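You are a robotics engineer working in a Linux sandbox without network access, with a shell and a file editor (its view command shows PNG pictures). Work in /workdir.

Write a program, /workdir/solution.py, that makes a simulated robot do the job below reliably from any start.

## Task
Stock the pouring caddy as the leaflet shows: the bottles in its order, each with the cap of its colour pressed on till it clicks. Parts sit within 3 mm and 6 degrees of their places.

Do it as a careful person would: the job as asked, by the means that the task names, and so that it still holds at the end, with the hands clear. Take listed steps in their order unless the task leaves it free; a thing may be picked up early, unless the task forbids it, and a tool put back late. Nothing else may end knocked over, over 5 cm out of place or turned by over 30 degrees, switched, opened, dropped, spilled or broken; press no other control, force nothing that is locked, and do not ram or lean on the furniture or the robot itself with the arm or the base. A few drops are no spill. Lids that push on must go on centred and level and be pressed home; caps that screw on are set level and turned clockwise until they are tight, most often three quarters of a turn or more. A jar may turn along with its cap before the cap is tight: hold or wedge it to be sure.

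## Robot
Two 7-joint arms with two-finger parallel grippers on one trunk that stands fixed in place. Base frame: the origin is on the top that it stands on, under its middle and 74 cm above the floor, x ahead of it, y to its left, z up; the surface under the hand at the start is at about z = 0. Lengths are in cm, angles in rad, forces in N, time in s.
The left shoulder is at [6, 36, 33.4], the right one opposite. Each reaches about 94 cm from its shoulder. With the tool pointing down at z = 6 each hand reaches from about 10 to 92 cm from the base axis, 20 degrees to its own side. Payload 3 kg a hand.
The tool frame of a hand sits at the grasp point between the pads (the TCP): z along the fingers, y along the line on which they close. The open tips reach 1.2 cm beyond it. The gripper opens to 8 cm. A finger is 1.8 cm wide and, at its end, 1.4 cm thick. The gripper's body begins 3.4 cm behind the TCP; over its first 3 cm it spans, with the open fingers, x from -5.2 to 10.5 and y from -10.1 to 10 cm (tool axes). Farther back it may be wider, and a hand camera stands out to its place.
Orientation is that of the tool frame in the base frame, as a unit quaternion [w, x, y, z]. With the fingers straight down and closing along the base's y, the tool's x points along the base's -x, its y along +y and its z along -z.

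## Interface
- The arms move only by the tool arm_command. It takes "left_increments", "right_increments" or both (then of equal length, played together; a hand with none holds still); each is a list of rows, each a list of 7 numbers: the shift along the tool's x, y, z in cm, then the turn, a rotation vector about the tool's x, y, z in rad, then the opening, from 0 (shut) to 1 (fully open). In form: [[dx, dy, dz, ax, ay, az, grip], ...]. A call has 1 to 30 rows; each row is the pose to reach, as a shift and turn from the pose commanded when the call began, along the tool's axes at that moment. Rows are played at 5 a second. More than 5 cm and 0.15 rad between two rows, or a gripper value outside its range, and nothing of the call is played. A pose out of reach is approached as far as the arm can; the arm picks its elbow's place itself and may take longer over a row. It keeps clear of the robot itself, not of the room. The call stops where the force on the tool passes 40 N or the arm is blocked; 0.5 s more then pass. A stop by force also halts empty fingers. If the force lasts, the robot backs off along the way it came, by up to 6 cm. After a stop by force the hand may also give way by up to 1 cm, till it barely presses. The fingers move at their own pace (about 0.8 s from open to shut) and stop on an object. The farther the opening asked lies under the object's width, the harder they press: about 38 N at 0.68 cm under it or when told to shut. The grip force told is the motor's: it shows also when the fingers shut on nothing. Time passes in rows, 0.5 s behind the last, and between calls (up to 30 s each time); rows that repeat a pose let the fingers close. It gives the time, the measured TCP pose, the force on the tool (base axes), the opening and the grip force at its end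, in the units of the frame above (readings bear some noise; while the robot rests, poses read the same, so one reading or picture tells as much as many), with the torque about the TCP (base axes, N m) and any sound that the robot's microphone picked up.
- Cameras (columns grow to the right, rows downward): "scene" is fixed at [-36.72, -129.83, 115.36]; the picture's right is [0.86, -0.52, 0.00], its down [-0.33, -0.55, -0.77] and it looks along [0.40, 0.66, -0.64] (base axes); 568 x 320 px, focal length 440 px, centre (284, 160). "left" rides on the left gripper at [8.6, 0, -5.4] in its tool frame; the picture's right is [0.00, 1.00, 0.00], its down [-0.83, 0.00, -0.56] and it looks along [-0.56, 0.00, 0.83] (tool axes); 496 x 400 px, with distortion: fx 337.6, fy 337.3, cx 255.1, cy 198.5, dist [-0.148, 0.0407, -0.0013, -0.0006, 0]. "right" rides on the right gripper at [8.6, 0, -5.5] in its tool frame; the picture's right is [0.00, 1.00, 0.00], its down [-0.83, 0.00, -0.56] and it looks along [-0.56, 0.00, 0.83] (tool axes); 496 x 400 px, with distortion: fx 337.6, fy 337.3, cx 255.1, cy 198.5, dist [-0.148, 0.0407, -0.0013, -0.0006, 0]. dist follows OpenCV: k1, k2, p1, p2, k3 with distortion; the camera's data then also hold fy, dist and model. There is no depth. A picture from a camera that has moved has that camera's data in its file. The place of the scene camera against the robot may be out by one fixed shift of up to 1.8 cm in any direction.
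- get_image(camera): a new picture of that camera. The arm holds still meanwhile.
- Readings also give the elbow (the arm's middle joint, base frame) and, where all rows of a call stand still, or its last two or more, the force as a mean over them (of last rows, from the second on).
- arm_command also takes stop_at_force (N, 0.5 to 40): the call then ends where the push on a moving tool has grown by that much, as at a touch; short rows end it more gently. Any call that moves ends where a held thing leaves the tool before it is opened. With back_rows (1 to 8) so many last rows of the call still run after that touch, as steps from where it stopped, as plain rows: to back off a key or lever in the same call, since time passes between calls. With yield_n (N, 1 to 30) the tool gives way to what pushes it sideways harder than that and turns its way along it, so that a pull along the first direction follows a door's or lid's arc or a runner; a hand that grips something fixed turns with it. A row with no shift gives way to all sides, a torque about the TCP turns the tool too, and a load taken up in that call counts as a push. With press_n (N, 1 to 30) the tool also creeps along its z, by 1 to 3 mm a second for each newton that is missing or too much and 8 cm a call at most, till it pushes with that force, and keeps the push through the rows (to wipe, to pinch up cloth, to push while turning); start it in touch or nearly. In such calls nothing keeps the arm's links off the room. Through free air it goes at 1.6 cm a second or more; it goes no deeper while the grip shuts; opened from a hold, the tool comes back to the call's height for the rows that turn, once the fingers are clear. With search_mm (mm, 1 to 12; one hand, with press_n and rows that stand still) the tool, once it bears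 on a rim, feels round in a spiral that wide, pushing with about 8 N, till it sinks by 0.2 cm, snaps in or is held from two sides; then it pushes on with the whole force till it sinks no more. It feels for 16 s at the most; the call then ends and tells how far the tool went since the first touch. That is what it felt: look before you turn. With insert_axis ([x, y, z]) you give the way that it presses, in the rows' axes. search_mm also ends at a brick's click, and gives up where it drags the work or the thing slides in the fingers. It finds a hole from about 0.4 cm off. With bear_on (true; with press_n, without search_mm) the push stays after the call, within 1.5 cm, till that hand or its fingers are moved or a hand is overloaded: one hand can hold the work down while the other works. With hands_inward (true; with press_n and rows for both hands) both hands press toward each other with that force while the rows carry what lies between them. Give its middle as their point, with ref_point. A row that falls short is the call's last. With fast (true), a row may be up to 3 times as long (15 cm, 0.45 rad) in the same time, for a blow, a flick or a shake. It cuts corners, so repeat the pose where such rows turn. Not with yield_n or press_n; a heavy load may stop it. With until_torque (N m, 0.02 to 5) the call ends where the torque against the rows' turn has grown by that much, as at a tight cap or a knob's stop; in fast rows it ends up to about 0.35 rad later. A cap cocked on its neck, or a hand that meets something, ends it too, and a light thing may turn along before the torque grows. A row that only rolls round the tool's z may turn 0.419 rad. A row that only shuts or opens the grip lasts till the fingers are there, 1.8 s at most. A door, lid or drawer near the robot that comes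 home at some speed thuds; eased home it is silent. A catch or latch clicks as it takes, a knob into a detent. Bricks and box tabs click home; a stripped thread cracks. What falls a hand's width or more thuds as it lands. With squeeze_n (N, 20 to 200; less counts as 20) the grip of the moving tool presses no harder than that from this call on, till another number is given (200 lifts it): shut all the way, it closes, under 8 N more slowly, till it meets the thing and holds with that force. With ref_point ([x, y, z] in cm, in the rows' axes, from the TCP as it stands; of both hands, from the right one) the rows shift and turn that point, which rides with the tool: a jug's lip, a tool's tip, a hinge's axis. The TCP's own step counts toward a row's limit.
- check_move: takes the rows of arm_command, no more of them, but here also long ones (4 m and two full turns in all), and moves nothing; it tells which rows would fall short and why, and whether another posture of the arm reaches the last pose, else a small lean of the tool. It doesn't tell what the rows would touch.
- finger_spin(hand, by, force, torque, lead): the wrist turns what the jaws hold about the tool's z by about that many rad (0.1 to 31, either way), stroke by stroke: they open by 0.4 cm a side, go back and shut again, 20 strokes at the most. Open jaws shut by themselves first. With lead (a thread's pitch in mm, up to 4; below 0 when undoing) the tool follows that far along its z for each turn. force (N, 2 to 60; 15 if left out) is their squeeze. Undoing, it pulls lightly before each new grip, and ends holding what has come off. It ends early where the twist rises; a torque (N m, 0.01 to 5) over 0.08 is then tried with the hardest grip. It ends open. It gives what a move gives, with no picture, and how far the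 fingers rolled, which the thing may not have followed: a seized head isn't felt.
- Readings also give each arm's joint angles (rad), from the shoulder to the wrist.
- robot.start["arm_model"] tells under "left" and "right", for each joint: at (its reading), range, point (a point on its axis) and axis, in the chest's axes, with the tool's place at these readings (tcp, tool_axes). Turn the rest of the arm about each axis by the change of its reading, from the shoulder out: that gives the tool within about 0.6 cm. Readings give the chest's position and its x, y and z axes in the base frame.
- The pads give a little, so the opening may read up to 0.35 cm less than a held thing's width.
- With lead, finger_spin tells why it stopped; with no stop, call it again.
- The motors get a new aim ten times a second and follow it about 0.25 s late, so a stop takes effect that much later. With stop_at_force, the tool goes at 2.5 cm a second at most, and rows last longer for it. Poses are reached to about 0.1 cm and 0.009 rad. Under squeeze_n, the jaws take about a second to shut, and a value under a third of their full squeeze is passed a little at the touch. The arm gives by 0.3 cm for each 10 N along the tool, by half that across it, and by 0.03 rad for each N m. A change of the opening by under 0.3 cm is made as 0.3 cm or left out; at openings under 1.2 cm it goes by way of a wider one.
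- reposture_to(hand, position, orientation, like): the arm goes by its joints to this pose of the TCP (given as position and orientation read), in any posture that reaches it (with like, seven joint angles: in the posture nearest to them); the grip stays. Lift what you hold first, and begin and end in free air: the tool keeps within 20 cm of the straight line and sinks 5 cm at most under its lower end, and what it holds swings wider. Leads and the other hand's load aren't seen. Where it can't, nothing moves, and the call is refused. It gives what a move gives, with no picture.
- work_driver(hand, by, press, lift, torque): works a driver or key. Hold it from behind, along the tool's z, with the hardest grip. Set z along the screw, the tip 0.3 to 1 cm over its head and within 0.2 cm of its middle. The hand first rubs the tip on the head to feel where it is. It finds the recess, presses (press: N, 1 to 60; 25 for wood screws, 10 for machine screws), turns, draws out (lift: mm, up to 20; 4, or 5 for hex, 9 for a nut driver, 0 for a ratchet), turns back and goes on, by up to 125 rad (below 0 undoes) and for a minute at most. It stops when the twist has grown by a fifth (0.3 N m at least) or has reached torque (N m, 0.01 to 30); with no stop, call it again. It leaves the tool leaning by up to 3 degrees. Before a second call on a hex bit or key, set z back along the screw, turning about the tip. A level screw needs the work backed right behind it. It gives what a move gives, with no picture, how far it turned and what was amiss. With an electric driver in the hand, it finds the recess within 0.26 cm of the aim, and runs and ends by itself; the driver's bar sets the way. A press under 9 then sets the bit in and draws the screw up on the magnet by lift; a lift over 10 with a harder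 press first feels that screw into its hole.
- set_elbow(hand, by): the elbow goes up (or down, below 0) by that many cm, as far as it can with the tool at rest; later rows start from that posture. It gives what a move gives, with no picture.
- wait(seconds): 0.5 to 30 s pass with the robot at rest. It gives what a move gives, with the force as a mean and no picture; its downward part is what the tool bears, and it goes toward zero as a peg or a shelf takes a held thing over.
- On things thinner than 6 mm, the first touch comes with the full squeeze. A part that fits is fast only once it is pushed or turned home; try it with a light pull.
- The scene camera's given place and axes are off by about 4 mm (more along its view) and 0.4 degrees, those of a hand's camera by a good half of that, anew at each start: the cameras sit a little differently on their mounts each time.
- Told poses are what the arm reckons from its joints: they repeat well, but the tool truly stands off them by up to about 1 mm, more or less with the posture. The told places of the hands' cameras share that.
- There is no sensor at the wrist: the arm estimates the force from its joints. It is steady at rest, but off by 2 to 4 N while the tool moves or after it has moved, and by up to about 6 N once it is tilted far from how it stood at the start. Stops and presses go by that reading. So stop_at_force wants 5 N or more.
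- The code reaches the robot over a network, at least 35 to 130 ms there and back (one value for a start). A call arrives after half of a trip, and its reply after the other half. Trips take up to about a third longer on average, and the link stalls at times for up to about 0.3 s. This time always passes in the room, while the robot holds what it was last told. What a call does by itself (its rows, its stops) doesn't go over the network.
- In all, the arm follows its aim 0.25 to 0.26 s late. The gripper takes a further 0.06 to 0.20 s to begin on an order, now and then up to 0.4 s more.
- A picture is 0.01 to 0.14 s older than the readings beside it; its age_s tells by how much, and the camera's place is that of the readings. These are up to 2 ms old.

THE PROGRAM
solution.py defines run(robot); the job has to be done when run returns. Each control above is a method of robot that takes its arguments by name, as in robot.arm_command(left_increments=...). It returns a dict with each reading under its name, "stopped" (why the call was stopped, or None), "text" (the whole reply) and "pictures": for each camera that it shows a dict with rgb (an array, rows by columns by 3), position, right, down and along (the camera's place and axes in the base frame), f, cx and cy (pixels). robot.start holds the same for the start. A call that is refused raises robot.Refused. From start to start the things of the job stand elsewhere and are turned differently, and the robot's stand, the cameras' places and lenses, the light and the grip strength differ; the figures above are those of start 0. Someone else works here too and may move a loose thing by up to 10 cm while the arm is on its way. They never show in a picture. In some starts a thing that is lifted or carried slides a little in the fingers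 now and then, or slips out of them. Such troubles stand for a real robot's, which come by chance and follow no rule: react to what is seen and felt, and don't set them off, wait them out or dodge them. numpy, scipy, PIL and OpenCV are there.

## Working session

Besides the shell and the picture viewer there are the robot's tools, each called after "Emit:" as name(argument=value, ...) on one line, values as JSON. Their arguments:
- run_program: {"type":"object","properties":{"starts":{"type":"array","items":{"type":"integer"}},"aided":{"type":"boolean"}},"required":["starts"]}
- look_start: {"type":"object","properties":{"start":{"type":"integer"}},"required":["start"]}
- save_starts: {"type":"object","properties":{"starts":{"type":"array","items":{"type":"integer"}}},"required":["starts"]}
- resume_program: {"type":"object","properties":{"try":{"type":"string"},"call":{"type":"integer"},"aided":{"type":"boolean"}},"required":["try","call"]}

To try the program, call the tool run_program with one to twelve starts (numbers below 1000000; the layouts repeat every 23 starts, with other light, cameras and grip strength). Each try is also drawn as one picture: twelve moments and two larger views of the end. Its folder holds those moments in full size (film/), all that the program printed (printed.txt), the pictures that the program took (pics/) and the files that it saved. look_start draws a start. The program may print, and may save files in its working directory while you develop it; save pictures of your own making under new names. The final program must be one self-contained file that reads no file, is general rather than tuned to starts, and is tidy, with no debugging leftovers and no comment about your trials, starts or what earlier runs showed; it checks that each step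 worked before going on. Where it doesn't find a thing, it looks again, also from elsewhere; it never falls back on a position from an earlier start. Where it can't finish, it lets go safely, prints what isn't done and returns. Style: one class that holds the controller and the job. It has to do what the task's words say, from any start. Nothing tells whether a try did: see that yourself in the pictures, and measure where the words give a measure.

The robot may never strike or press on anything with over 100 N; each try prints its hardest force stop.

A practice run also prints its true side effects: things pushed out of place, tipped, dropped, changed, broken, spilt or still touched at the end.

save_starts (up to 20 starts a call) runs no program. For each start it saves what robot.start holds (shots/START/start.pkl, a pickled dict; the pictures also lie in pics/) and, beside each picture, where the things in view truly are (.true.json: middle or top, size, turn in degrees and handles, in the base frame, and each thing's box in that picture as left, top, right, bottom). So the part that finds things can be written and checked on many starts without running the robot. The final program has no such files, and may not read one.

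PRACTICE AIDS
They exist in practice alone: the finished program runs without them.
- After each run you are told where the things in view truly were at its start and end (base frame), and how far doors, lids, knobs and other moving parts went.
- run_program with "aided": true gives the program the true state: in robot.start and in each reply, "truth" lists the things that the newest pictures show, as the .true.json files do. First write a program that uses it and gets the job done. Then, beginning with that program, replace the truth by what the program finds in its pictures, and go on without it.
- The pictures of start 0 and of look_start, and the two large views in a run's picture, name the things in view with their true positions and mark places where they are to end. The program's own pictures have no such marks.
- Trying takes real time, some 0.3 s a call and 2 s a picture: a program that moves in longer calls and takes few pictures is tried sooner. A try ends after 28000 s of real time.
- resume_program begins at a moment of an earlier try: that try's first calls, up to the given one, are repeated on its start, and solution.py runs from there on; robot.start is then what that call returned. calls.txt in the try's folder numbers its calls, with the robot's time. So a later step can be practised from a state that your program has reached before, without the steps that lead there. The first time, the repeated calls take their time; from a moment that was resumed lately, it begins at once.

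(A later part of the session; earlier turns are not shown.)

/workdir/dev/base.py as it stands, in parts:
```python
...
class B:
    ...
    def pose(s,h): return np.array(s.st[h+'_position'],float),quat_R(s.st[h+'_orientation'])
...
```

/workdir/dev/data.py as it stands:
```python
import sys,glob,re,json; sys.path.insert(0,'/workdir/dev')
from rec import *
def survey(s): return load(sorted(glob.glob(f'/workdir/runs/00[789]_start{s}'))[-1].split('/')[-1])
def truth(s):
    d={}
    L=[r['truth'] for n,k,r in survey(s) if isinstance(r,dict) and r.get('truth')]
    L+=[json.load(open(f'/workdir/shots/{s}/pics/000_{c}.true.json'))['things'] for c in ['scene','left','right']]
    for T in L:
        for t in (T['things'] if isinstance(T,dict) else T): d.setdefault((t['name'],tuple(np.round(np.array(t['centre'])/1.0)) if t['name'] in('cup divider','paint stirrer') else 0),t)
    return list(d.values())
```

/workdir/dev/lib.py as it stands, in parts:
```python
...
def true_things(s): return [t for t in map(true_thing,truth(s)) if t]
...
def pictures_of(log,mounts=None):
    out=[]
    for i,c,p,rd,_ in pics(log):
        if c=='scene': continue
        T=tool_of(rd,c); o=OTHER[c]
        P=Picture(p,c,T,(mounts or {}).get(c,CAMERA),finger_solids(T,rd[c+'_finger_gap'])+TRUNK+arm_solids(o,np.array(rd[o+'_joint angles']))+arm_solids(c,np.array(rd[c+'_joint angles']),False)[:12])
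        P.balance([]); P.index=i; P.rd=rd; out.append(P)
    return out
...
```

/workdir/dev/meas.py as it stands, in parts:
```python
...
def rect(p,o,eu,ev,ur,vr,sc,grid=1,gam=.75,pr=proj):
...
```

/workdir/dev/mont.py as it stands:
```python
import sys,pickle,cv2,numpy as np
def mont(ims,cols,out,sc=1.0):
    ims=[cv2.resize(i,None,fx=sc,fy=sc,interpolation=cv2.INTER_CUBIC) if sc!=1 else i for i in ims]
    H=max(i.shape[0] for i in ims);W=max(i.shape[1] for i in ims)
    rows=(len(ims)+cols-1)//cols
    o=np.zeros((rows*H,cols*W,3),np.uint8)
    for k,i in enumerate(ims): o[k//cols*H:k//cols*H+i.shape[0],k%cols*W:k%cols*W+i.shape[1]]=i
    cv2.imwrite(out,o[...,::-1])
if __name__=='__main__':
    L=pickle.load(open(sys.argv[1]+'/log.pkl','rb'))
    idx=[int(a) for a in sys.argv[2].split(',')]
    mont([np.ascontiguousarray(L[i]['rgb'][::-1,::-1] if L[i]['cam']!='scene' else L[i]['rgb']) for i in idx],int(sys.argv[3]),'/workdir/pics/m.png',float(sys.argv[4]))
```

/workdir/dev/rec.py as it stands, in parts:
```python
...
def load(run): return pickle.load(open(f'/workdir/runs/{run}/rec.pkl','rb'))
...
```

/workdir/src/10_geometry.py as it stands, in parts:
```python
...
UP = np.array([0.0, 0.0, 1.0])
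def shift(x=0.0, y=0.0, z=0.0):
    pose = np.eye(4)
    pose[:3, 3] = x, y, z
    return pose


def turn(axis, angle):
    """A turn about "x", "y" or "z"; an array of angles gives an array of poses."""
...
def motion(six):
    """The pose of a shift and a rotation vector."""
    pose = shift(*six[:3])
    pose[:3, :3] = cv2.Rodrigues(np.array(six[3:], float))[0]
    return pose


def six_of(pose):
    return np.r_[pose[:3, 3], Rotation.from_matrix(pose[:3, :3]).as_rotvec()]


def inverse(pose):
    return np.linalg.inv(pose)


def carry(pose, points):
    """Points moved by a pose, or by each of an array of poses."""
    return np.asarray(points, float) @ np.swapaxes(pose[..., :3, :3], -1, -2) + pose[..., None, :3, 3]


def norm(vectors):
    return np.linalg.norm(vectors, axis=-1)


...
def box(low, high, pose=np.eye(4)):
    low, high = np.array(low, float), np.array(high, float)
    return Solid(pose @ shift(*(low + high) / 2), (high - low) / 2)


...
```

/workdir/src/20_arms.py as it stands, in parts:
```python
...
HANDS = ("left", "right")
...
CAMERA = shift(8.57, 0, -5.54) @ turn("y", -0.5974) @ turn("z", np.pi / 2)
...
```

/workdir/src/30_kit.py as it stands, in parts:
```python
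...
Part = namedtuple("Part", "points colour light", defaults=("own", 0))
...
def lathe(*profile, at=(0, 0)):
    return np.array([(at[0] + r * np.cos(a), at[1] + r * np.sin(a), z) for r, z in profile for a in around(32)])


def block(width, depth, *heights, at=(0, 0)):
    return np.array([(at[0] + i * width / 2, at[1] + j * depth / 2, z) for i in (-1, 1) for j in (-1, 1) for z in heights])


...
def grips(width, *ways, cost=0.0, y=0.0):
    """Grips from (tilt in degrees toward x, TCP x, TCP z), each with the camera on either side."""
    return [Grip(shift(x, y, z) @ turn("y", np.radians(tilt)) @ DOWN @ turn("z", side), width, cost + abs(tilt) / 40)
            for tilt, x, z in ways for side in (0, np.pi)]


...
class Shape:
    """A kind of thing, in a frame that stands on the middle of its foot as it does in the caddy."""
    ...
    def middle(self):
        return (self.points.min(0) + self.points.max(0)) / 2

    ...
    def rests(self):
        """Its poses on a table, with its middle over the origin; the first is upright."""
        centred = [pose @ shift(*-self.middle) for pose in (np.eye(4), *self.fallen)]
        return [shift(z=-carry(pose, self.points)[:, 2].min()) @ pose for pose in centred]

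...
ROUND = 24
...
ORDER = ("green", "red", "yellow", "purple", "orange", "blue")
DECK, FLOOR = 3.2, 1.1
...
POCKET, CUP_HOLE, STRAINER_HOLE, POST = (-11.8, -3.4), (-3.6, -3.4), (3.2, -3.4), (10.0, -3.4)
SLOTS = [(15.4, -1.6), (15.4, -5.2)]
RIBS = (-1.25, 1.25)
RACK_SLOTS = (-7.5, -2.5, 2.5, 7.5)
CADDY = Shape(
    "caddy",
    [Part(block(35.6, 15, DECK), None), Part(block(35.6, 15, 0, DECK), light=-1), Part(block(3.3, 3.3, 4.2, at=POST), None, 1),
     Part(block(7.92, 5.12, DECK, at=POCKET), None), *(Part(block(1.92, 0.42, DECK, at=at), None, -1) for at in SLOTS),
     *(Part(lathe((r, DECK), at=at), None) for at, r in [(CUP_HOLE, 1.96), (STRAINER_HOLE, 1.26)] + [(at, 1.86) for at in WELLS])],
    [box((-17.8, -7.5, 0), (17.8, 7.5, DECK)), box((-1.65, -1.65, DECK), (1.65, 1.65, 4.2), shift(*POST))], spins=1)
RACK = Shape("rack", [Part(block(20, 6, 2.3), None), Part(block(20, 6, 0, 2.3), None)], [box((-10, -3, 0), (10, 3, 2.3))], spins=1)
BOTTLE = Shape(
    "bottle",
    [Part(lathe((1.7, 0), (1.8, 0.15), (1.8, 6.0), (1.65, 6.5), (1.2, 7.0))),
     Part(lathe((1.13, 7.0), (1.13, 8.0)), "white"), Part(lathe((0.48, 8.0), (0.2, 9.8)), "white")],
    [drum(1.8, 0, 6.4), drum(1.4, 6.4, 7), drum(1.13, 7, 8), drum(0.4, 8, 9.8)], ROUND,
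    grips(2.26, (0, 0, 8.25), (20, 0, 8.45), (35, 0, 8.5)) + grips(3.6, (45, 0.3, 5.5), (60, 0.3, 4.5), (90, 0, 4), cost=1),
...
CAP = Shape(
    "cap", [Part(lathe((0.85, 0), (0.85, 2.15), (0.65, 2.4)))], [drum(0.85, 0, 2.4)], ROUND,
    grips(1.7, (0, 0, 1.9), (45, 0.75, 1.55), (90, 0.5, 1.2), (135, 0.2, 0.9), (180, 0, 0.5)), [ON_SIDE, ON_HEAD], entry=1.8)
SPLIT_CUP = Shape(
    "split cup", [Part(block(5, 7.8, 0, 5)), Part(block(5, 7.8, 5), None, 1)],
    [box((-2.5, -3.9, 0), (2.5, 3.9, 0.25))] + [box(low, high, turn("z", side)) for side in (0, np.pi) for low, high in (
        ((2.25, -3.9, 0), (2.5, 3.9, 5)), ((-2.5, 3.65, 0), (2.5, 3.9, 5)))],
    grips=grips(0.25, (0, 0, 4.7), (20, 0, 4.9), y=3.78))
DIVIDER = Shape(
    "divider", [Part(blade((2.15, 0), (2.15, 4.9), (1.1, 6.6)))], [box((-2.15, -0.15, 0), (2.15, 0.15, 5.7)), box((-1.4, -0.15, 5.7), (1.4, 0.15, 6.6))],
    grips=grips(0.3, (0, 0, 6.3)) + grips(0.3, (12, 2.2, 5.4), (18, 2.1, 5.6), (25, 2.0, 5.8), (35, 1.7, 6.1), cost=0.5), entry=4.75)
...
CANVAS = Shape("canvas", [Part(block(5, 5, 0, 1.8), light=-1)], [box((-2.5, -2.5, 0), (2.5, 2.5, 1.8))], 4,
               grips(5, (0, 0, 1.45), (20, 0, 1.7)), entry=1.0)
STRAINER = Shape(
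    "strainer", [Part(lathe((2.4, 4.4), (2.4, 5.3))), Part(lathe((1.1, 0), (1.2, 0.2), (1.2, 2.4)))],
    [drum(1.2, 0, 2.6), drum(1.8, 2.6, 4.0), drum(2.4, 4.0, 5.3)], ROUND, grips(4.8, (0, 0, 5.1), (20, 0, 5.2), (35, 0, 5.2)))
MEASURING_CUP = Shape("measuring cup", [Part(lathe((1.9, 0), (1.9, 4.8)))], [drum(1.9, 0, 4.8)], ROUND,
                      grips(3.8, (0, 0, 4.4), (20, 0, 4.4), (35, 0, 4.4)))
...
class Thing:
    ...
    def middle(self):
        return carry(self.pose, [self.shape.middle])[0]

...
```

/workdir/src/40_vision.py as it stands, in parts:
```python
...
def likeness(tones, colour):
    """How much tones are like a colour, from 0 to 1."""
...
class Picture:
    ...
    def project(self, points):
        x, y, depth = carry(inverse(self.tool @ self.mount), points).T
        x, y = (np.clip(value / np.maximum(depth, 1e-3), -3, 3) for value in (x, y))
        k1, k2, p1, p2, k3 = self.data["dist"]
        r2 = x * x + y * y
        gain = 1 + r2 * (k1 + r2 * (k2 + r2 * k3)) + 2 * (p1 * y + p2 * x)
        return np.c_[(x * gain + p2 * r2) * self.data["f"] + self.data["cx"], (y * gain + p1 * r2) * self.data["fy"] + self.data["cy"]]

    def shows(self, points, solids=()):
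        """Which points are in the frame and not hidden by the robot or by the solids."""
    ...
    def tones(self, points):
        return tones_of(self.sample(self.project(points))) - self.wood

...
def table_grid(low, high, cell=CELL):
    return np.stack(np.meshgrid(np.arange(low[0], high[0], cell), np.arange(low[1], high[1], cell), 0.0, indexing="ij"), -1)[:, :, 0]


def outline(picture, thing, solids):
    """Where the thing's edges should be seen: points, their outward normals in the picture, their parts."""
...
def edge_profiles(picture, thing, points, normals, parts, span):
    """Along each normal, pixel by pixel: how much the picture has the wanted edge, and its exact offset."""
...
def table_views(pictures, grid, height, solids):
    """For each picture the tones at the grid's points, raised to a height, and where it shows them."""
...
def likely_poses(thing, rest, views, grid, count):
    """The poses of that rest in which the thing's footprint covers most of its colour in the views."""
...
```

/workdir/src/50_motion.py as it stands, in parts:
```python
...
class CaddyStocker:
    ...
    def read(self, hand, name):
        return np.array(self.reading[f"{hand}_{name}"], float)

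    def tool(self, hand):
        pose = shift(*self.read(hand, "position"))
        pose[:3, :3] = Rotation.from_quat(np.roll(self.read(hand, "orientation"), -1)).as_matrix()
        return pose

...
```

View /workdir/pics/m.png

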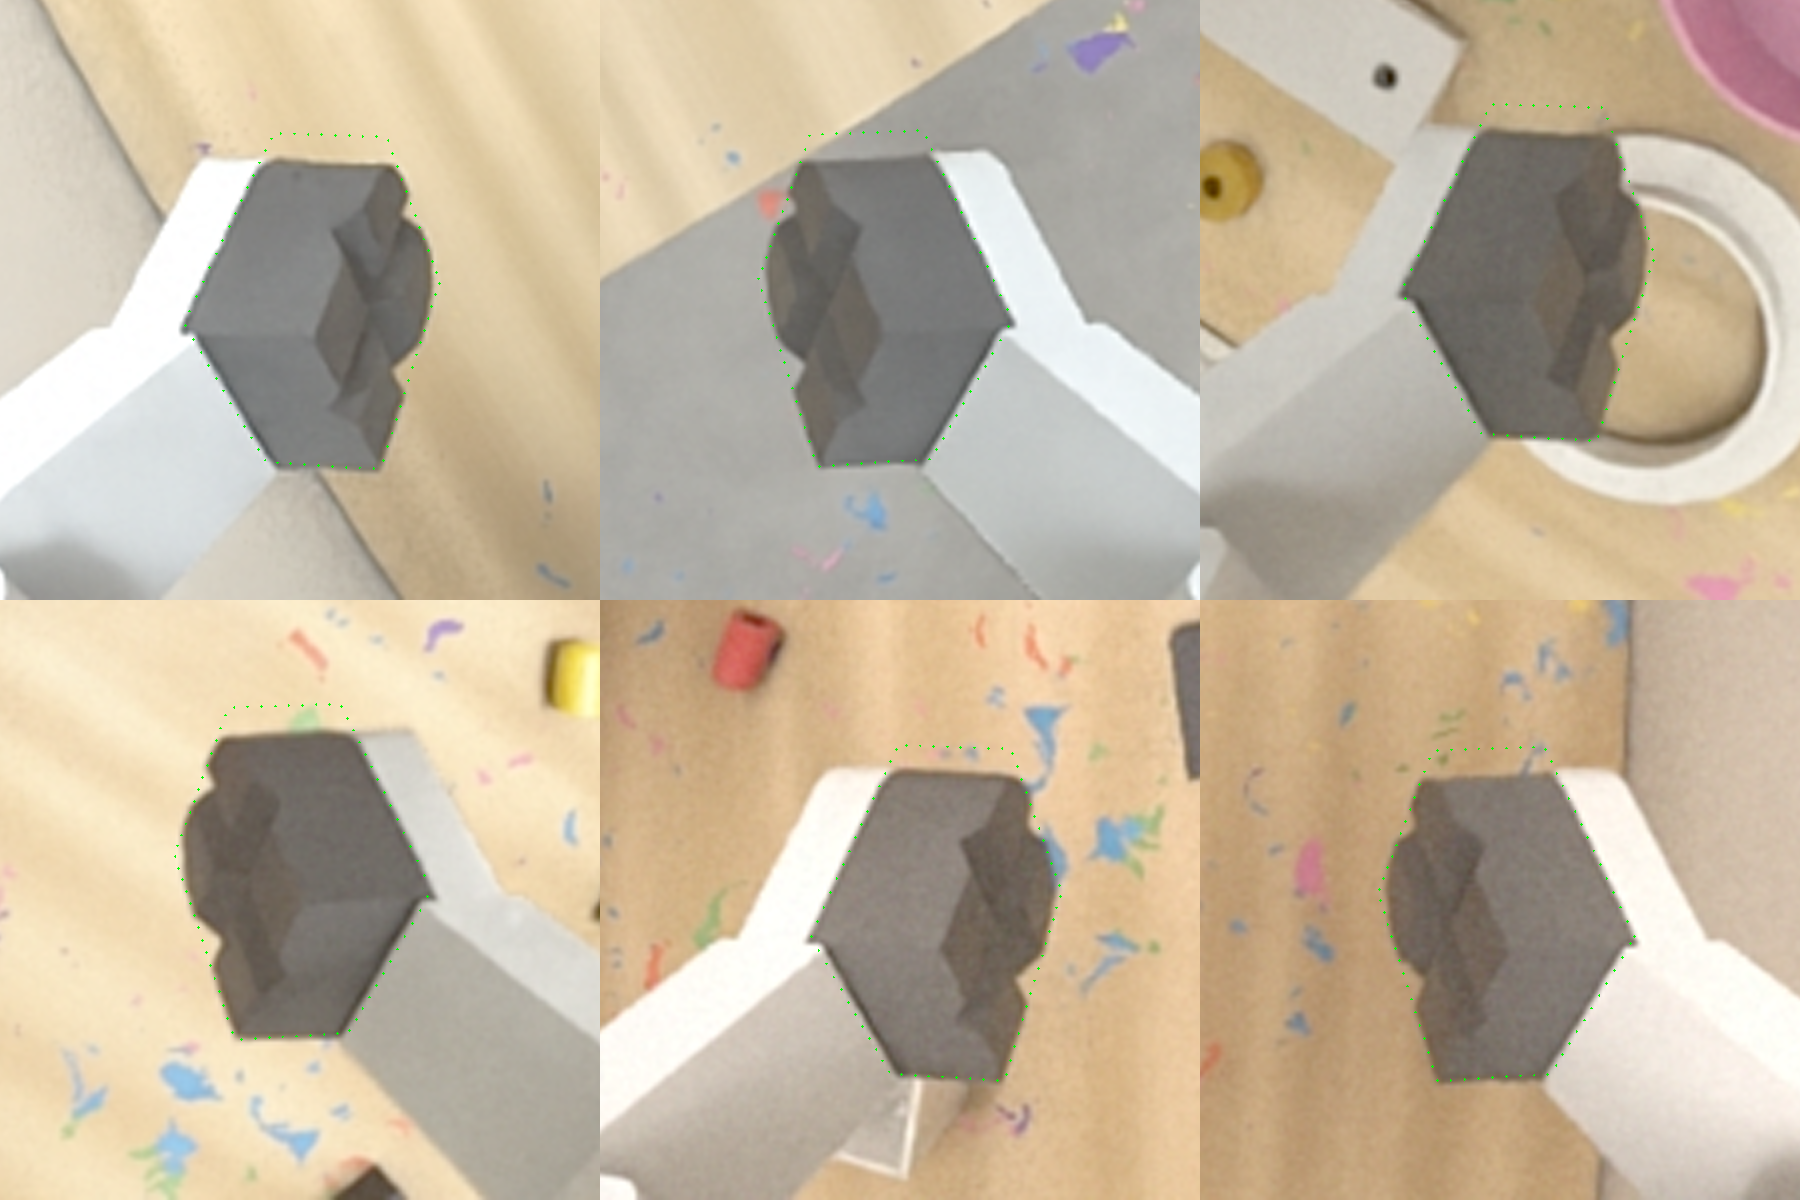

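```bash
cd /workdir && cat > dev/dims.py <<'EOF'
from lib import *
from scipy.spatial import cKDTree
import pickle
D=dict(pa=.9,pz0=-.55,pz1=1.15,pr=.4,pin=0.0,pout=.9,
 deck=3.2,post=3.3,postu=10,postv=-3.4,pku=-11.8,pkv=-3.4,pkw=7.92,pkd=5.12,su=15.4,sv1=-1.6,sv2=-5.2,sw=1.92,sd=.42,cu=-3.6,cv=-3.4,cr=1.96,stu=3.2,stv=-3.4,sr=1.26,wp=5.4,wv=4.2,wr=1.86,W=35.6,H=15)
def make(d):
    g=type('g',(),d)
    prof=[(g.pa,g.pz0)]+[(g.pa-g.pr+g.pr*np.cos(a),g.pz1-g.pr+g.pr*np.sin(a)) for a in np.linspace(0,np.pi/2,5)]
    pads=Shape('pads',[Part(np.array([(i*x,s*(4+y),z) for x,z in prof for i in(-1,1) for y in(g.pin,g.pout)]),None,-1) for s in(-1,1)],[])
    K=g.deck
    cad=Shape('caddy',[Part(block(g.W,g.H,K),None),Part(block(g.W,g.H,0,K),light=-1),Part(block(g.post,g.post,4.2,at=(g.postu,g.postv)),None,1),Part(block(g.pkw,g.pkd,K,at=(g.pku,g.pkv)),None),
       *(Part(block(g.sw,g.sd,K,at=(g.su,v)),None,-1) for v in(g.sv1,g.sv2)),*(Part(lathe((r,K),at=at),None) for at,r in [((g.cu,g.cv),g.cr),((g.stu,g.stv),g.sr)]+[(((k-2.5)*g.wp,g.wv),g.wr) for k in range(6)])],
       [box((-g.W/2,-g.H/2,0),(g.W/2,g.H/2,K))],spins=1)
    return {'pads':pads,'caddy':cad}
S=[s for s in range(23) if s not in(1,16)]
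names=list(D); nd=len(names); eps=.03
data={}
for s in S:
    Ps=pictures_of(survey(s)); T=true_things(s); cad=[t for t in T if t.shape is CADDY][0]
    occ=[x for t in T if t is not cad for x in t.solids]
    data[s]=dict(Ps=Ps,cad=cad.pose,true=cad.pose.copy(),occ=occ,m={h:np.zeros(6) for h in HANDS},n=[np.zeros(6) for P in Ps],tools=[P.tool for P in Ps],rob=[P.robot for P in Ps])
    for h in HANDS:
        own=[replace(P,robot=[],tool=np.eye(4)) for P in Ps if P.hand==h]
        f=fit(Thing(make(D)['pads'],'black',np.eye(4)),own[:3],[],(.15,.15,.15,.002,.002,.002),CAMERA)
        data[s]['m'][h]=six_of(inverse(CAMERA)@inverse(f.pose)@CAMERA)
    for P in Ps: P.mount=CAMERA@motion(data[s]['m'][P.hand])
    data[s]['cad']=fit(cad,Ps,occ,(.2,.2,0,0,0,.01)).pose
mp=np.array([.14]*3+[.0025]*3); npri=np.array([.04]*3+[.0008]*3); cp=np.array([1,1,.05,.001,.001,.1])
for it in range(5):
    sh=make(D); nud=[make({**D,k:D[k]+eps}) for k in names]
    Hd=np.eye(nd)/.3**2; bd=np.zeros(nd); back={}; q=[]
    for s in S:
        d=data[s]; n=nd+18+6*len(d['Ps']); H=np.zeros((n,n)); b=np.zeros(n)
        def prior(i,sig,val): H[i:i+6,i:i+6]+=np.diag(1/sig**2); b[i:i+6]-=val/sig**2
        for k,h in enumerate(HANDS): prior(nd+6*k,mp,d['m'][h])
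        prior(nd+12,cp,six_of(inverse(d['true'])@d['cad']))
        for k,P in enumerate(d['Ps']):
            prior(nd+18+6*k,npri,d['n'][k])
            P.mount=CAMERA@motion(d['m'][P.hand]); P.tool=d['tools'][k]@motion(d['n'][k])
            for key in sh:
                P.robot=[] if key=='pads' else d['rob'][k]; occ=[] if key=='pads' else d['occ']
                t=Thing(sh[key],'brown',P.tool if key=='pads' else d['cad'])
                if not P.shows(carry(t.pose,t.shape.probes)).any(): continue
                pts,nr,parts=outline(P,t,occ)
                if len(pts)<20: continue
                sc,off=edge_profiles(P,t,pts,nr,parts,5); pull=sc*np.exp(-.5*(off/(2.5,2,1.5,1.2,1.2)[it])**2); w=pull.max(1)*(.2 if key=='pads' else 1); tg=off[np.arange(len(w)),pull.argmax(1)]; q.append((key,pull.max(1).mean()))
                uv=P.project(pts); J=np.zeros((len(pts),n)); mv=lambda M:((P.project(carry(M,pts))-uv)*nr).sum(1)*1e4
                C=P.tool@P.mount
                for a in range(6):
                    e=motion(np.eye(6)[a]*1e-4)
                    J[:,nd+6*HANDS.index(P.hand)+a]=-mv(C@e@inverse(C))
                    if key!='pads': J[:,nd+12+a]=mv(t.pose@e@inverse(t.pose)); J[:,nd+18+6*k+a]=-mv(P.tool@e@inverse(P.tool))
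                loc=carry(inverse(t.pose),pts)
                for pi,part in enumerate(t.shape.parts):
                    own=np.nonzero(parts==pi)[0]
                    if not len(own): continue
                    A=part.points; pu=P.project(carry(t.pose,A))
                    # the hull side on which each point lies
                    i,j=np.triu_indices(len(A),1); ab=A[j]-A[i]; L=np.maximum((ab**2).sum(1),1e-9)
                    u=np.clip(((loc[own,None]-A[i])*ab).sum(-1)/L,0,1); e=norm(loc[own,None]-A[i]-u[...,None]*ab).argmin(1); u=u[np.arange(len(own)),e]
                    for a in range(nd):
                        dA=nud[a][key].parts[pi].points-A
                        if np.abs(dA).max()<1e-9: continue
                        dp=dA[i[e]]*(1-u[:,None])+dA[j[e]]*u[:,None]
                        J[own,a]=((P.project(carry(t.pose,loc[own]+dp))-uv[own])*nr[own]).sum(1)/eps
                H+=(J.T*w)@J/4; b+=(J.T*w)@tg/4
        Hi=np.linalg.inv(H[nd:,nd:]); Hd+=H[:nd,:nd]-H[:nd,nd:]@Hi@H[nd:,:nd]; bd+=b[:nd]-H[:nd,nd:]@Hi@b[nd:]; back[s]=(Hi,H[nd:,:nd],b[nd:])
    for k,v in(('W',35.6),('H',15)): i=names.index(k); Hd[i,i]+=1e6; bd[i]+=1e6*(v-D[k])
    x=np.linalg.solve(Hd,bd)
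    for k,v in zip(names,x): D[k]+=v
    for s in S:
        Hi,B,b=back[s]; y=Hi@(b-B@x); d=data[s]
        for k,h in enumerate(HANDS): d['m'][h]=d['m'][h]+y[6*k:6*k+6]
        d['cad']=d['cad']@motion(y[12:18])
        for k in range(len(d['n'])): d['n'][k]=d['n'][k]+y[18+6*k:24+6*k]
    print(it,{k:np.mean([v for kk,v in q if kk==k]).round(3) for k in sh},' '.join(f'{k}={v:.3f}' for k,v in D.items()),flush=True)
sc=np.array([1,1,1,100,100,100])
for h in HANDS: M=np.array([data[s]['m'][h] for s in S])*sc; print(h,M.mean(0),M.std(0))
N=np.array([v for s in S for v in data[s]['n']])*sc; print('noise',N.mean(0),N.std(0))
C=np.array([six_of(inverse(data[s]['true'])@data[s]['cad']) for s in S])*sc; print('caddy',C.mean(0),C.std(0))
pickle.dump({s:{h:CAMERA@motion(data[s]['m'][h]) for h in HANDS} for s in S},open('/workdir/dev/mounts.pkl','wb'))
EOF
time python3 dev/dims.py
```

```text
0 {'pads': np.float64(0.9), 'caddy': np.float64(0.767)} pa=0.940 pz0=-0.592 pz1=1.134 pr=0.568 pin=0.035 pout=0.898 deck=3.214 post=3.184 postu=9.974 postv=-3.383 pku=-11.784 pkv=-3.400 pkw=7.935 pkd=5.141 su=15.481 sv1=-1.594 sv2=-5.182 sw=1.862 sd=0.413 cu=-3.601 cv=-3.387 cr=1.952 stu=3.196 stv=-3.392 sr=1.239 wp=5.395 wv=4.201 wr=1.847 W=35.600 H=15.001
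1 {'pads': np.float64(0.906), 'caddy': np.float64(0.788)} pa=0.941 pz0=-0.593 pz1=1.127 pr=0.555 pin=0.034 pout=0.899 deck=3.213 post=3.182 postu=9.972 postv=-3.383 pku=-11.785 pkv=-3.402 pkw=7.938 pkd=5.144 su=15.483 sv1=-1.596 sv2=-5.184 sw=1.864 sd=0.416 cu=-3.602 cv=-3.387 cr=1.956 stu=3.194 stv=-3.392 sr=1.243 wp=5.395 wv=4.198 wr=1.851 W=35.600 H=15.001
2 {'pads': np.float64(0.881), 'caddy': np.float64(0.776)} pa=0.944 pz0=-0.591 pz1=1.131 pr=0.560 pin=0.036 pout=0.903 deck=3.206 post=3.183 postu=9.975 postv=-3.388 pku=-11.788 pkv=-3.407 pkw=7.940 pkd=5.144 su=15.488 sv1=-1.601 sv2=-5.189 sw=1.865 sd=0.417 cu=-3.602 cv=-3.393 cr=1.957 stu=3.195 stv=-3.397 sr=1.244 wp=5.397 wv=4.195 wr=1.852 W=35.600 H=15.000
3 {'pads': np.float64(0.859), 'caddy': np.float64(0.765)} pa=0.946 pz0=-0.589 pz1=1.135 pr=0.567 pin=0.037 pout=0.907 deck=3.203 post=3.183 postu=9.978 postv=-3.393 pku=-11.789 pkv=-3.412 pkw=7.941 pkd=5.144 su=15.491 sv1=-1.605 sv2=-5.194 sw=1.865 sd=0.417 cu=-3.602 cv=-3.398 cr=1.957 stu=3.196 stv=-3.402 sr=1.244 wp=5.398 wv=4.192 wr=1.853 W=35.600 H=15.000
4 {'pads': np.float64(0.859), 'caddy': np.float64(0.765)} pa=0.947 pz0=-0.589 pz1=1.136 pr=0.570 pin=0.038 pout=0.909 deck=3.203 post=3.183 postu=9.978 postv=-3.396 pku=-11.790 pkv=-3.414 pkw=7.942 pkd=5.144 su=15.493 sv1=-1.607 sv2=-5.197 sw=1.865 sd=0.418 cu=-3.602 cv=-3.400 cr=1.957 stu=3.197 stv=-3.405 sr=1.244 wp=5.398 wv=4.190 wr=1.853 W=35.600 H=15.000
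left [ 0.03  0.04 -0.04  0.06  0.06 -0.  ] [0.14 0.11 0.25 0.2  0.22 0.23]
right [ 0.02  0.03 -0.1  -0.09  0.05  0.01] [0.14 0.15 0.3  0.15 0.14 0.21]
noise [ 0.  0. -0. -0.  0. -0.] [0.01 0.01 0.01 0.02 0.02 0.01]
caddy [ 0.01  0.02 -0.02 -0.    0.02  0.09] [0.05 0.04 0.02 0.01 0.02 0.53]
real	0m23.520s
user	0m45.497s
sys	0m0.660s
```

```bash
cd /workdir && python3 - <<'EOF'
import re
p='src/30_kit.py'; s=open(p).read()
s=s.replace('SLOTS = [(15.4, -1.6), (15.4, -5.2)]','SLOTS = [(15.5, -1.6), (15.5, -5.2)]')
s=s.replace('block(3.3, 3.3, 4.2, at=POST)','block(3.18, 3.18, 4.2, at=POST)').replace('block(7.92, 5.12, DECK, at=POCKET)','block(7.94, 5.14, DECK, at=POCKET)').replace('block(1.92, 0.42, DECK, at=at)','block(1.87, 0.42, DECK, at=at)')
s=s.replace('(STRAINER_HOLE, 1.26)] + [(at, 1.86)','(STRAINER_HOLE, 1.25)] + [(at, 1.85)').replace('box((-1.65, -1.65, DECK), (1.65, 1.65, 4.2), shift(*POST))','box((-1.6, -1.6, DECK), (1.6, 1.6, 4.2), shift(*POST))')
s=re.sub(r'PADS = .*\n','''PAD_PROFILE = [(0.947, -0.589)] + [(0.377 + 0.57 * np.cos(a), 0.566 + 0.57 * np.sin(a)) for a in np.linspace(0, np.pi / 2, 5)]
PADS = Shape("open pads", [Part(np.array([(i * x, side * y, z) for x, z in PAD_PROFILE for i in (-1, 1) for y in (4.04, 4.91)]), None, -1)
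                           for side in (-1, 1)], [])
''',s)
open(p,'w').write(s)
EOF
cat >> dev/lib.py <<'EOF'
def pad_mount(Ps):
    f=fit(Thing(PADS,'black',np.eye(4)),[replace(P,robot=[],tool=np.eye(4),mount=CAMERA) for P in Ps],[],(.14,.14,.3,.0015,.0015,.0015),CAMERA)
    return inverse(f.pose)@CAMERA,f.quality
def calibrated(log):
    Ps=pictures_of(log)
    for h in HANDS:
        own=[P for P in Ps if P.hand==h and P.rd[h+'_finger_gap']>7.95]
        if own:
            M=pad_mount(own[:4])[0]
            for P in Ps:
                if P.hand==h: P.mount=M
    return Ps
EOF
cat > dev/t13.py <<'EOF'
from lib import *
M=pickle.load(open('dev/mounts.pkl','rb')); E=[]
for s in M:
    Ps=pictures_of(survey(s))
    for h in HANDS:
        own=[P for P in Ps if P.hand==h]; m,q=pad_mount(own[:4])
        d=m@inverse(M[s][h]); pts=np.array([(0,0,0),(0,0,8),(0,0,20),(-12,0,30)])
        E.append(np.r_[q,(carry(d,pts)-pts).ravel()])
E=np.array(E); print(E.mean(0)); print(E.std(0)); print(np.abs(E).max(0), E[:,0].min())
from meas import rect
Ps=calibrated(load('011_start0')); T=true_things(0); t=[t for t in T if t.shape is SPLIT_CUP][0]
f=fit(t,Ps[1:4],[],(.3,.3,0,0,0,.1)); print(f.quality,six_of(inverse(t.pose)@f.pose)); C=f.pose
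pr=lambda p,X:p.project(X)
ims=[rect(Ps[2],carry(C,[(0,0,5)])[0],C[:3,1],-C[:3,0],(-4.5,4.5),(-3,3),90,.5,pr=pr)]
side=np.sign(carry(inverse(C),[Ps[1].eye])[0,0])
ims+=[rect(Ps[1],carry(C,[(-side*2.0,0,0)])[0],C[:3,1],UP,(-4.5,4.5),(0,6),90,.5,pr=pr)]
D=[t for t in T if t.shape is DIVIDER]; R=shift(46.1,-13.7,0)@turn('z',np.radians(-92))
for k in (13,12):
    ims+=[rect(Ps[k],carry(R,[(0,0,2.3)])[0],R[:3,0],R[:3,1],(-11.5,11.5),(-6,6),35,1,pr=pr)]
mont(ims,2,'pics/m.png')
EOF
python3 dev/t13.py
```

```text
[ 0.83  0.    0.   -0.    0.   -0.   -0.    0.01 -0.   -0.    0.01 -0.01 -0.  ]
[0.01 0.   0.   0.   0.02 0.01 0.   0.04 0.02 0.   0.06 0.05 0.02]
[0.85 0.01 0.01 0.01 0.04 0.02 0.01 0.09 0.06 0.01 0.13 0.12 0.05] 0.7890940024601741
0.7221761201301441 [-0.01 -0.04  0.    0.    0.   -0.01]/workdir/dev/meas.py:11: RuntimeWarning: invalid value encountered in power
  im=cv2.remap(p['rgb'] if isinstance(p,dict) else p.rgb,uv[...,0],uv[...,1],cv2.INTER_CUBIC); im=(255*(im/255)**gam).astype(np.uint8)
/workdir/dev/meas.py:11: RuntimeWarning: invalid value encountered in cast
  im=cv2.remap(p['rgb'] if isinstance(p,dict) else p.rgb,uv[...,0],uv[...,1],cv2.INTER_CUBIC); im=(255*(im/255)**gam).astype(np.uint8)
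```

View /workdir/pics/m.png

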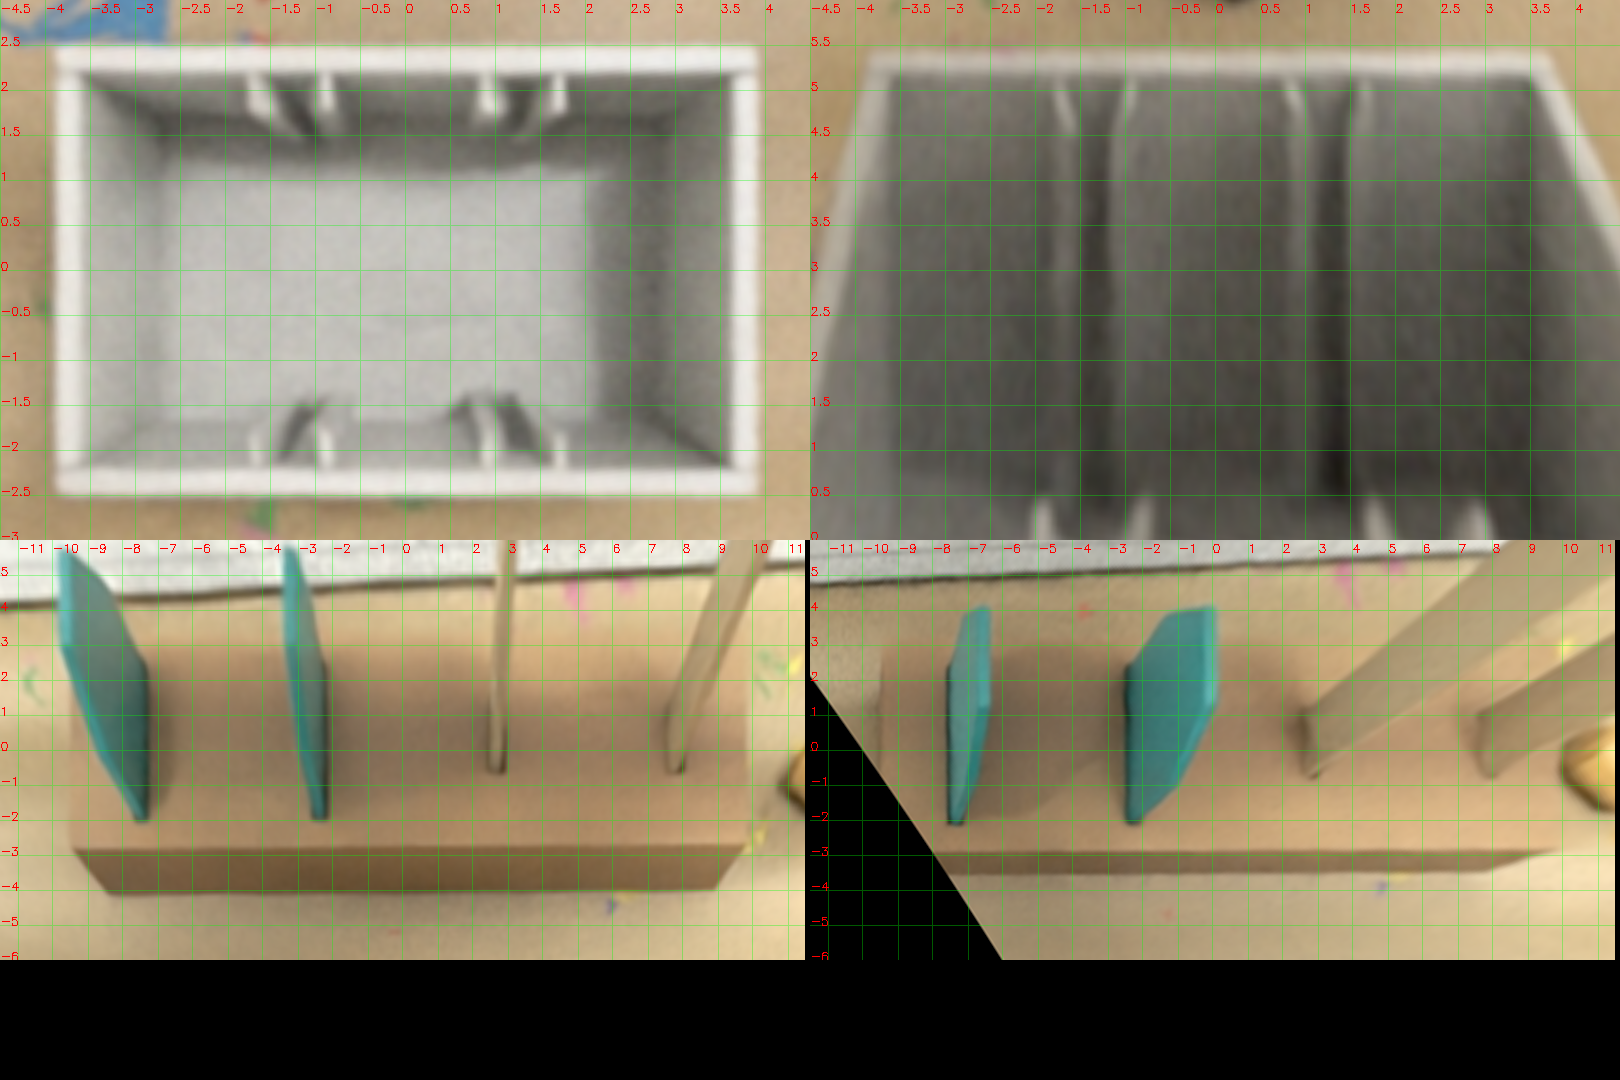

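```bash
cd /workdir && python3 - <<'EOF'
p='src/30_kit.py'; s=open(p).read()
s=s.replace('RIBS = (-1.25, 1.25)','RIBS = (-1.3, 1.3)')
a=s.index('RACK = Shape'); b=s.index('BOTTLE = Shape')
s=s[:a]+'RACK = Shape("rack", [Part(block(19, 6, 2.5), None), Part(block(19, 6, 0, 2.5), None, -1)], [box((-9.5, -3, 0), (9.5, 3, 2.5))], spins=1)\n'+s[b:]
s=s.replace('((2.25, -3.9, 0), (2.5, 3.9, 5)), ((-2.5, 3.65, 0), (2.5, 3.9, 5)))','((2.2, -3.9, 0), (2.5, 3.9, 5)), ((-2.5, 3.6, 0), (2.5, 3.9, 5)))').replace('grips(0.25, (0, 0, 4.7), (20, 0, 4.9), y=3.78)','grips(0.3, (0, 0, 4.7), (20, 0, 4.9), y=3.75)').replace('(2.5, 3.9, 0.25))]','(2.5, 3.9, 0.3))]')
open(p,'w').write(s)
EOF
cat > dev/t14.py <<'EOF'
from lib import *
import time
KIT=[(SPLIT_CUP,'white'),(CANVAS,'black'),(STRAINER,'pink'),(MEASURING_CUP,'sky'),(DIVIDER,'teal')]+[(BOTTLE,c) for c in ORDER]+[(CAP,c) for c in ORDER]
def fill(t,Ps,solids):
    pts=carry(t.pose,t.shape.probes); L=[likeness(P.tones(pts[m]),t.colour) for P in Ps if (m:=P.shows(pts,solids)).any()]
    return np.concatenate(L).mean() if L else 0
for s in map(int,sys.argv[1:]):
    t0=time.time(); Ps=calibrated(survey(s)); T=true_things(s); out=[]
    def search(sh,c,grid,solids,n,rest=0):
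        t=Thing(sh,c); R=sh.rests[rest]; h=carry(R,[sh.middle])[0,2] if sh is not CADDY else DECK
        C=likely_poses(t,R,list(table_views(Ps,grid,min(h,4),solids)),grid,n); res=[]
        for pose in C:
            for flip in ((0,np.pi) if sh is CADDY else (0,)):
                M=shift(*carry(pose,[sh.middle])[0]); t.pose=M@turn('z',flip)@inverse(M)@pose
                f=fit(t,Ps,solids,(.5,.5,0,0,0,0 if sh.spins==ROUND and not rest else {CADDY:.04,CAP:.3}.get(sh,.15))); res.append((f.quality,fill(replace(t,pose=f.pose),Ps,solids),Thing(sh,c,f.pose)))
        res.sort(key=lambda r:-r[0]*r[1])
        tt=[u for u in T if u.shape is sh and u.colour==c]
        err=lambda t:min([norm((u.middle-t.middle)[:2]) for u in tt]) if tt else -1
        out.append(f'{c[:3]}.{sh.name[:3]} '+' '.join(f'{q*100:.0f}*{fl*100:.0f}'+('' if k else f'({err(t):.1f})') for k,(q,fl,t) in enumerate(res[:3 if sh is DIVIDER else 2]))+(' !!' if not res or err(res[0][2])>.4 else ''))
        return res[0][2] if res else None
    cad=search(CADDY,'brown',table_grid((-2,-45),(50,80)),[],2)
    y=cad.middle[1]; grid=table_grid((-4,y-48),(58,y+52)); solids=cad.solids
    for sh,c in KIT:
        t=search(sh,c,grid,solids,4,int(sh is CAP))
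        if t and sh is not CAP: solids=solids+t.solids
    print(s,round(time.time()-t0),' | '.join(out),flush=True)
EOF
export OMP_NUM_THREADS=1 OPENBLAS_NUM_THREADS=1; python3 dev/t14.py 0 2 3 4 5 > /tmp/a & python3 dev/t14.py 6 7 8 9 10 >/tmp/b; wait; cat /tmp/a /tmp/b
```

```text
0 4 bro.cad 71*84(0.1) 38*82 | whi.spl 57*82(0.1) 20*80 | bla.can 82*65(0.1) | pin.str 50*91(0.1) | sky.mea 42*79(0.2) 26*61 | tea.div 53*74(0.2) 39*74 | gre.bot 53*21(0.1) 9*16 | red.bot 57*29(0.1) 11*18 | yel.bot 46*22(0.1) 11*17 | pur.bot 61*32(0.1) | ora.bot 53*18(0.1) 9*27 | blu.bot 47*16(0.1) 12*29 | gre.cap 63*93(-1.0) 30*65 | red.cap 68*97(0.2) 26*36 | yel.cap 52*100(-1.0) | pur.cap 66*98(-1.0) 18*33 | ora.cap 43*80(0.4) !! | blu.cap 73*98(-1.0) 28*59
2 3 bro.cad 62*80(0.2) 34*76 | whi.spl 60*80(0.2) 25*74 | bla.can 67*65(0.3) | pin.str 45*84(0.2) 19*34 | sky.mea 40*82(0.1) 25*49 | tea.div 45*81(0.2) 52*68 | gre.bot 47*22(0.2) 13*13 | red.bot 60*23(0.3) 15*5 | yel.bot 52*23(0.2) 10*15 | pur.bot 48*23(0.3) 9*12 | ora.bot 55*17(0.3) 10*18 | blu.bot 40*15(0.2) 8*16 | gre.cap 45*84(-1.0) 26*52 | red.cap 64*96(0.1) 27*39 | yel.cap 50*94(0.4) !! | pur.cap 59*98(-1.0) 32*47 | ora.cap 45*96(0.4) 13*27 !! | blu.cap 69*89(-1.0) 37*54
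3 3 bro.cad 68*86(0.1) 33*85 | whi.spl 59*84(0.1) 22*94 | bla.can 68*66(0.0) | pin.str 35*82(0.1) | sky.mea 39*92(0.2) 29*67 | tea.div 32*73(0.1) 34*69 | gre.bot 42*22(0.0) 10*16 | red.bot 55*21(0.0) 11*15 | yel.bot 49*26(0.0) 12*25 | pur.bot 52*27(0.1) 7*18 | ora.bot 44*29(0.0) 10*42 | blu.bot 41*29(0.1) 8*10 | gre.cap 49*92(-1.0) 22*36 | red.cap 56*70(0.1) 26*52 | yel.cap 46*76(0.1) 20*44 | pur.cap 58*93(-1.0) 26*34 | ora.cap 44*90(0.2) 14*43 | blu.cap 59*87(-1.0) 29*55
4 3 bro.cad 72*84(0.0) 37*81 | whi.spl 61*78(0.1) 27*83 | bla.can 74*59(0.1) | pin.str 16*44(15.1) 15*46 !! | sky.mea 43*82(0.2) 32*45 | tea.div 43*72(0.1) 38*78 | gre.bot 47*18(0.1) 12*15 | red.bot 60*20(0.1) 8*42 | yel.bot 54*25(0.0) 5*20 | pur.bot 58*23(0.0) 11*14 | ora.bot 42*16(0.0) 10*26 | blu.bot 50*22(0.1) 6*9 | gre.cap 50*89(0.1) 25*44 | red.cap 66*96(0.1) | yel.cap 51*98(-1.0) | pur.cap 69*97(0.0) | ora.cap 47*93(0.2) | blu.cap 66*86(0.1) 33*45
5 3 bro.cad 68*77(0.1) 36*81 | whi.spl 61*86(0.1) 24*78 | bla.can 63*70(0.1) | pin.str 43*86(0.2) | sky.mea 47*88(0.3) 27*57 | tea.div 35*73(0.1) 31*74 | gre.bot 60*26(0.1) 9*14 | red.bot 65*23(0.1) 9*13 | yel.bot 55*30(0.0) 8*9 | pur.bot 58*15(0.1) 15*18 | ora.bot 49*26(0.1) 4*13 | blu.bot 48*21(0.1) 11*6 | gre.cap 48*93(-1.0) 28*46 | red.cap 62*94(0.2) | yel.cap 60*92(-1.0) | pur.cap 61*94(-1.0) 25*38 | ora.cap 51*94(-1.0) | blu.cap 59*89(-1.0) 19*51
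6 3 bro.cad 69*82(0.1) 40*84 | whi.spl 52*78(0.1) 31*76 | bla.can 67*53(0.2) | pin.str 43*76(0.1) | sky.mea 47*77(0.2) 30*59 | tea.div 54*78(0.2) 49*80 20*16 | gre.bot 49*32(0.2) 10*30 | red.bot 61*22(0.1) 10*19 | yel.bot 52*20(0.1) 10*8 | pur.bot 61*25(0.2) 9*10 | ora.bot 49*29(0.1) | blu.bot 50*21(0.1) | gre.cap 50*98(-1.0) 24*50 | red.cap 67*93(0.1) | yel.cap 53*88(0.2) | pur.cap 61*96(-1.0) 25*45 | ora.cap 43*78(0.2) | blu.cap 73*93(-1.0) 33*66
7 3 bro.cad 70*89(0.1) 36*89 | whi.spl 65*79(0.0) 27*76 | bla.can 62*66(0.1) | pin.str 58*81(0.1) | sky.mea 39*86(0.0) 28*61 | tea.div 48*77(0.1) 30*69 | gre.bot 47*28(0.1) 10*23 | red.bot 51*23(0.1) 11*16 | yel.bot 46*27(0.1) | pur.bot 53*25(0.1) 7*21 | ora.bot 55*30(0.1) 7*23 | blu.bot 43*25(0.1) 10*27 | gre.cap 56*97(-1.0) 32*37 | red.cap 62*96(0.1) 29*49 | yel.cap 59*98(-1.0) 18*30 | pur.cap 70*97(-1.0) 28*35 | ora.cap 58*92(0.2) | blu.cap 76*92(-1.0)
8 3 bro.cad 65*88(0.1) 35*82 | whi.spl 57*73(0.1) 26*69 | bla.can 66*67(0.1) | pin.str 39*84(0.1) | sky.mea 46*83(0.3) 23*56 | tea.div 32*75(0.1) 33*71 23*12 | gre.bot 44*25(0.1) 8*12 | red.bot 49*20(0.1) 11*26 | yel.bot 51*28(0.1) 5*10 | pur.bot 46*21(0.2) 8*19 | ora.bot 37*25(0.1) 7*10 | blu.bot 36*26(0.1) 9*10 | gre.cap 57*95(-1.0) 28*58 | red.cap 61*91(0.1) | yel.cap 56*99(0.1) | pur.cap 60*97(-1.0) 28*40 | ora.cap 49*87(0.2) | blu.cap 63*92(-1.0)
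9 3 bro.cad 77*86(0.1) 43*81 | whi.spl 62*83(0.1) 25*86 | bla.can 71*66(0.1) | pin.str 42*78(0.1) | sky.mea 42*65(0.3) 36*44 | tea.div 45*84(0.1) 48*77 | gre.bot 46*17(0.0) 13*18 | red.bot 58*17(0.1) 9*15 | yel.bot 52*26(0.0) | pur.bot 58*24(0.1) 10*22 | ora.bot 40*18(0.1) 10*20 | blu.bot 54*19(0.0) 10*29 | gre.cap 59*81(0.1) 29*48 | red.cap 65*97(0.1) | yel.cap 56*80(0.1) | pur.cap 61*94(-1.0) 31*44 | ora.cap 52*91(0.3) | blu.cap 68*89(-1.0) 31*64
10 3 bro.cad 66*90(0.1) 33*89 | whi.spl 60*75(0.1) 19*97 | bla.can 74*61(0.1) | pin.str 46*84(0.1) | sky.mea 40*71(0.0) 33*63 | tea.div 47*77(0.1) 39*71 | gre.bot 50*20(0.0) 9*13 | red.bot 62*22(0.1) 12*26 | yel.bot 54*32(0.2) 9*7 | pur.bot 59*27(0.1) 8*24 | ora.bot 48*23(0.1) | blu.bot 52*23(0.1) 10*11 | gre.cap 57*93(-1.0) 19*39 | red.cap 63*97(0.1) 25*39 | yel.cap 58*97(-1.0) | pur.cap 59*98(-1.0) 26*34 | ora.cap 17*16(-1.0) 7*19 | blu.cap 64*89(-1.0) 33*65
```

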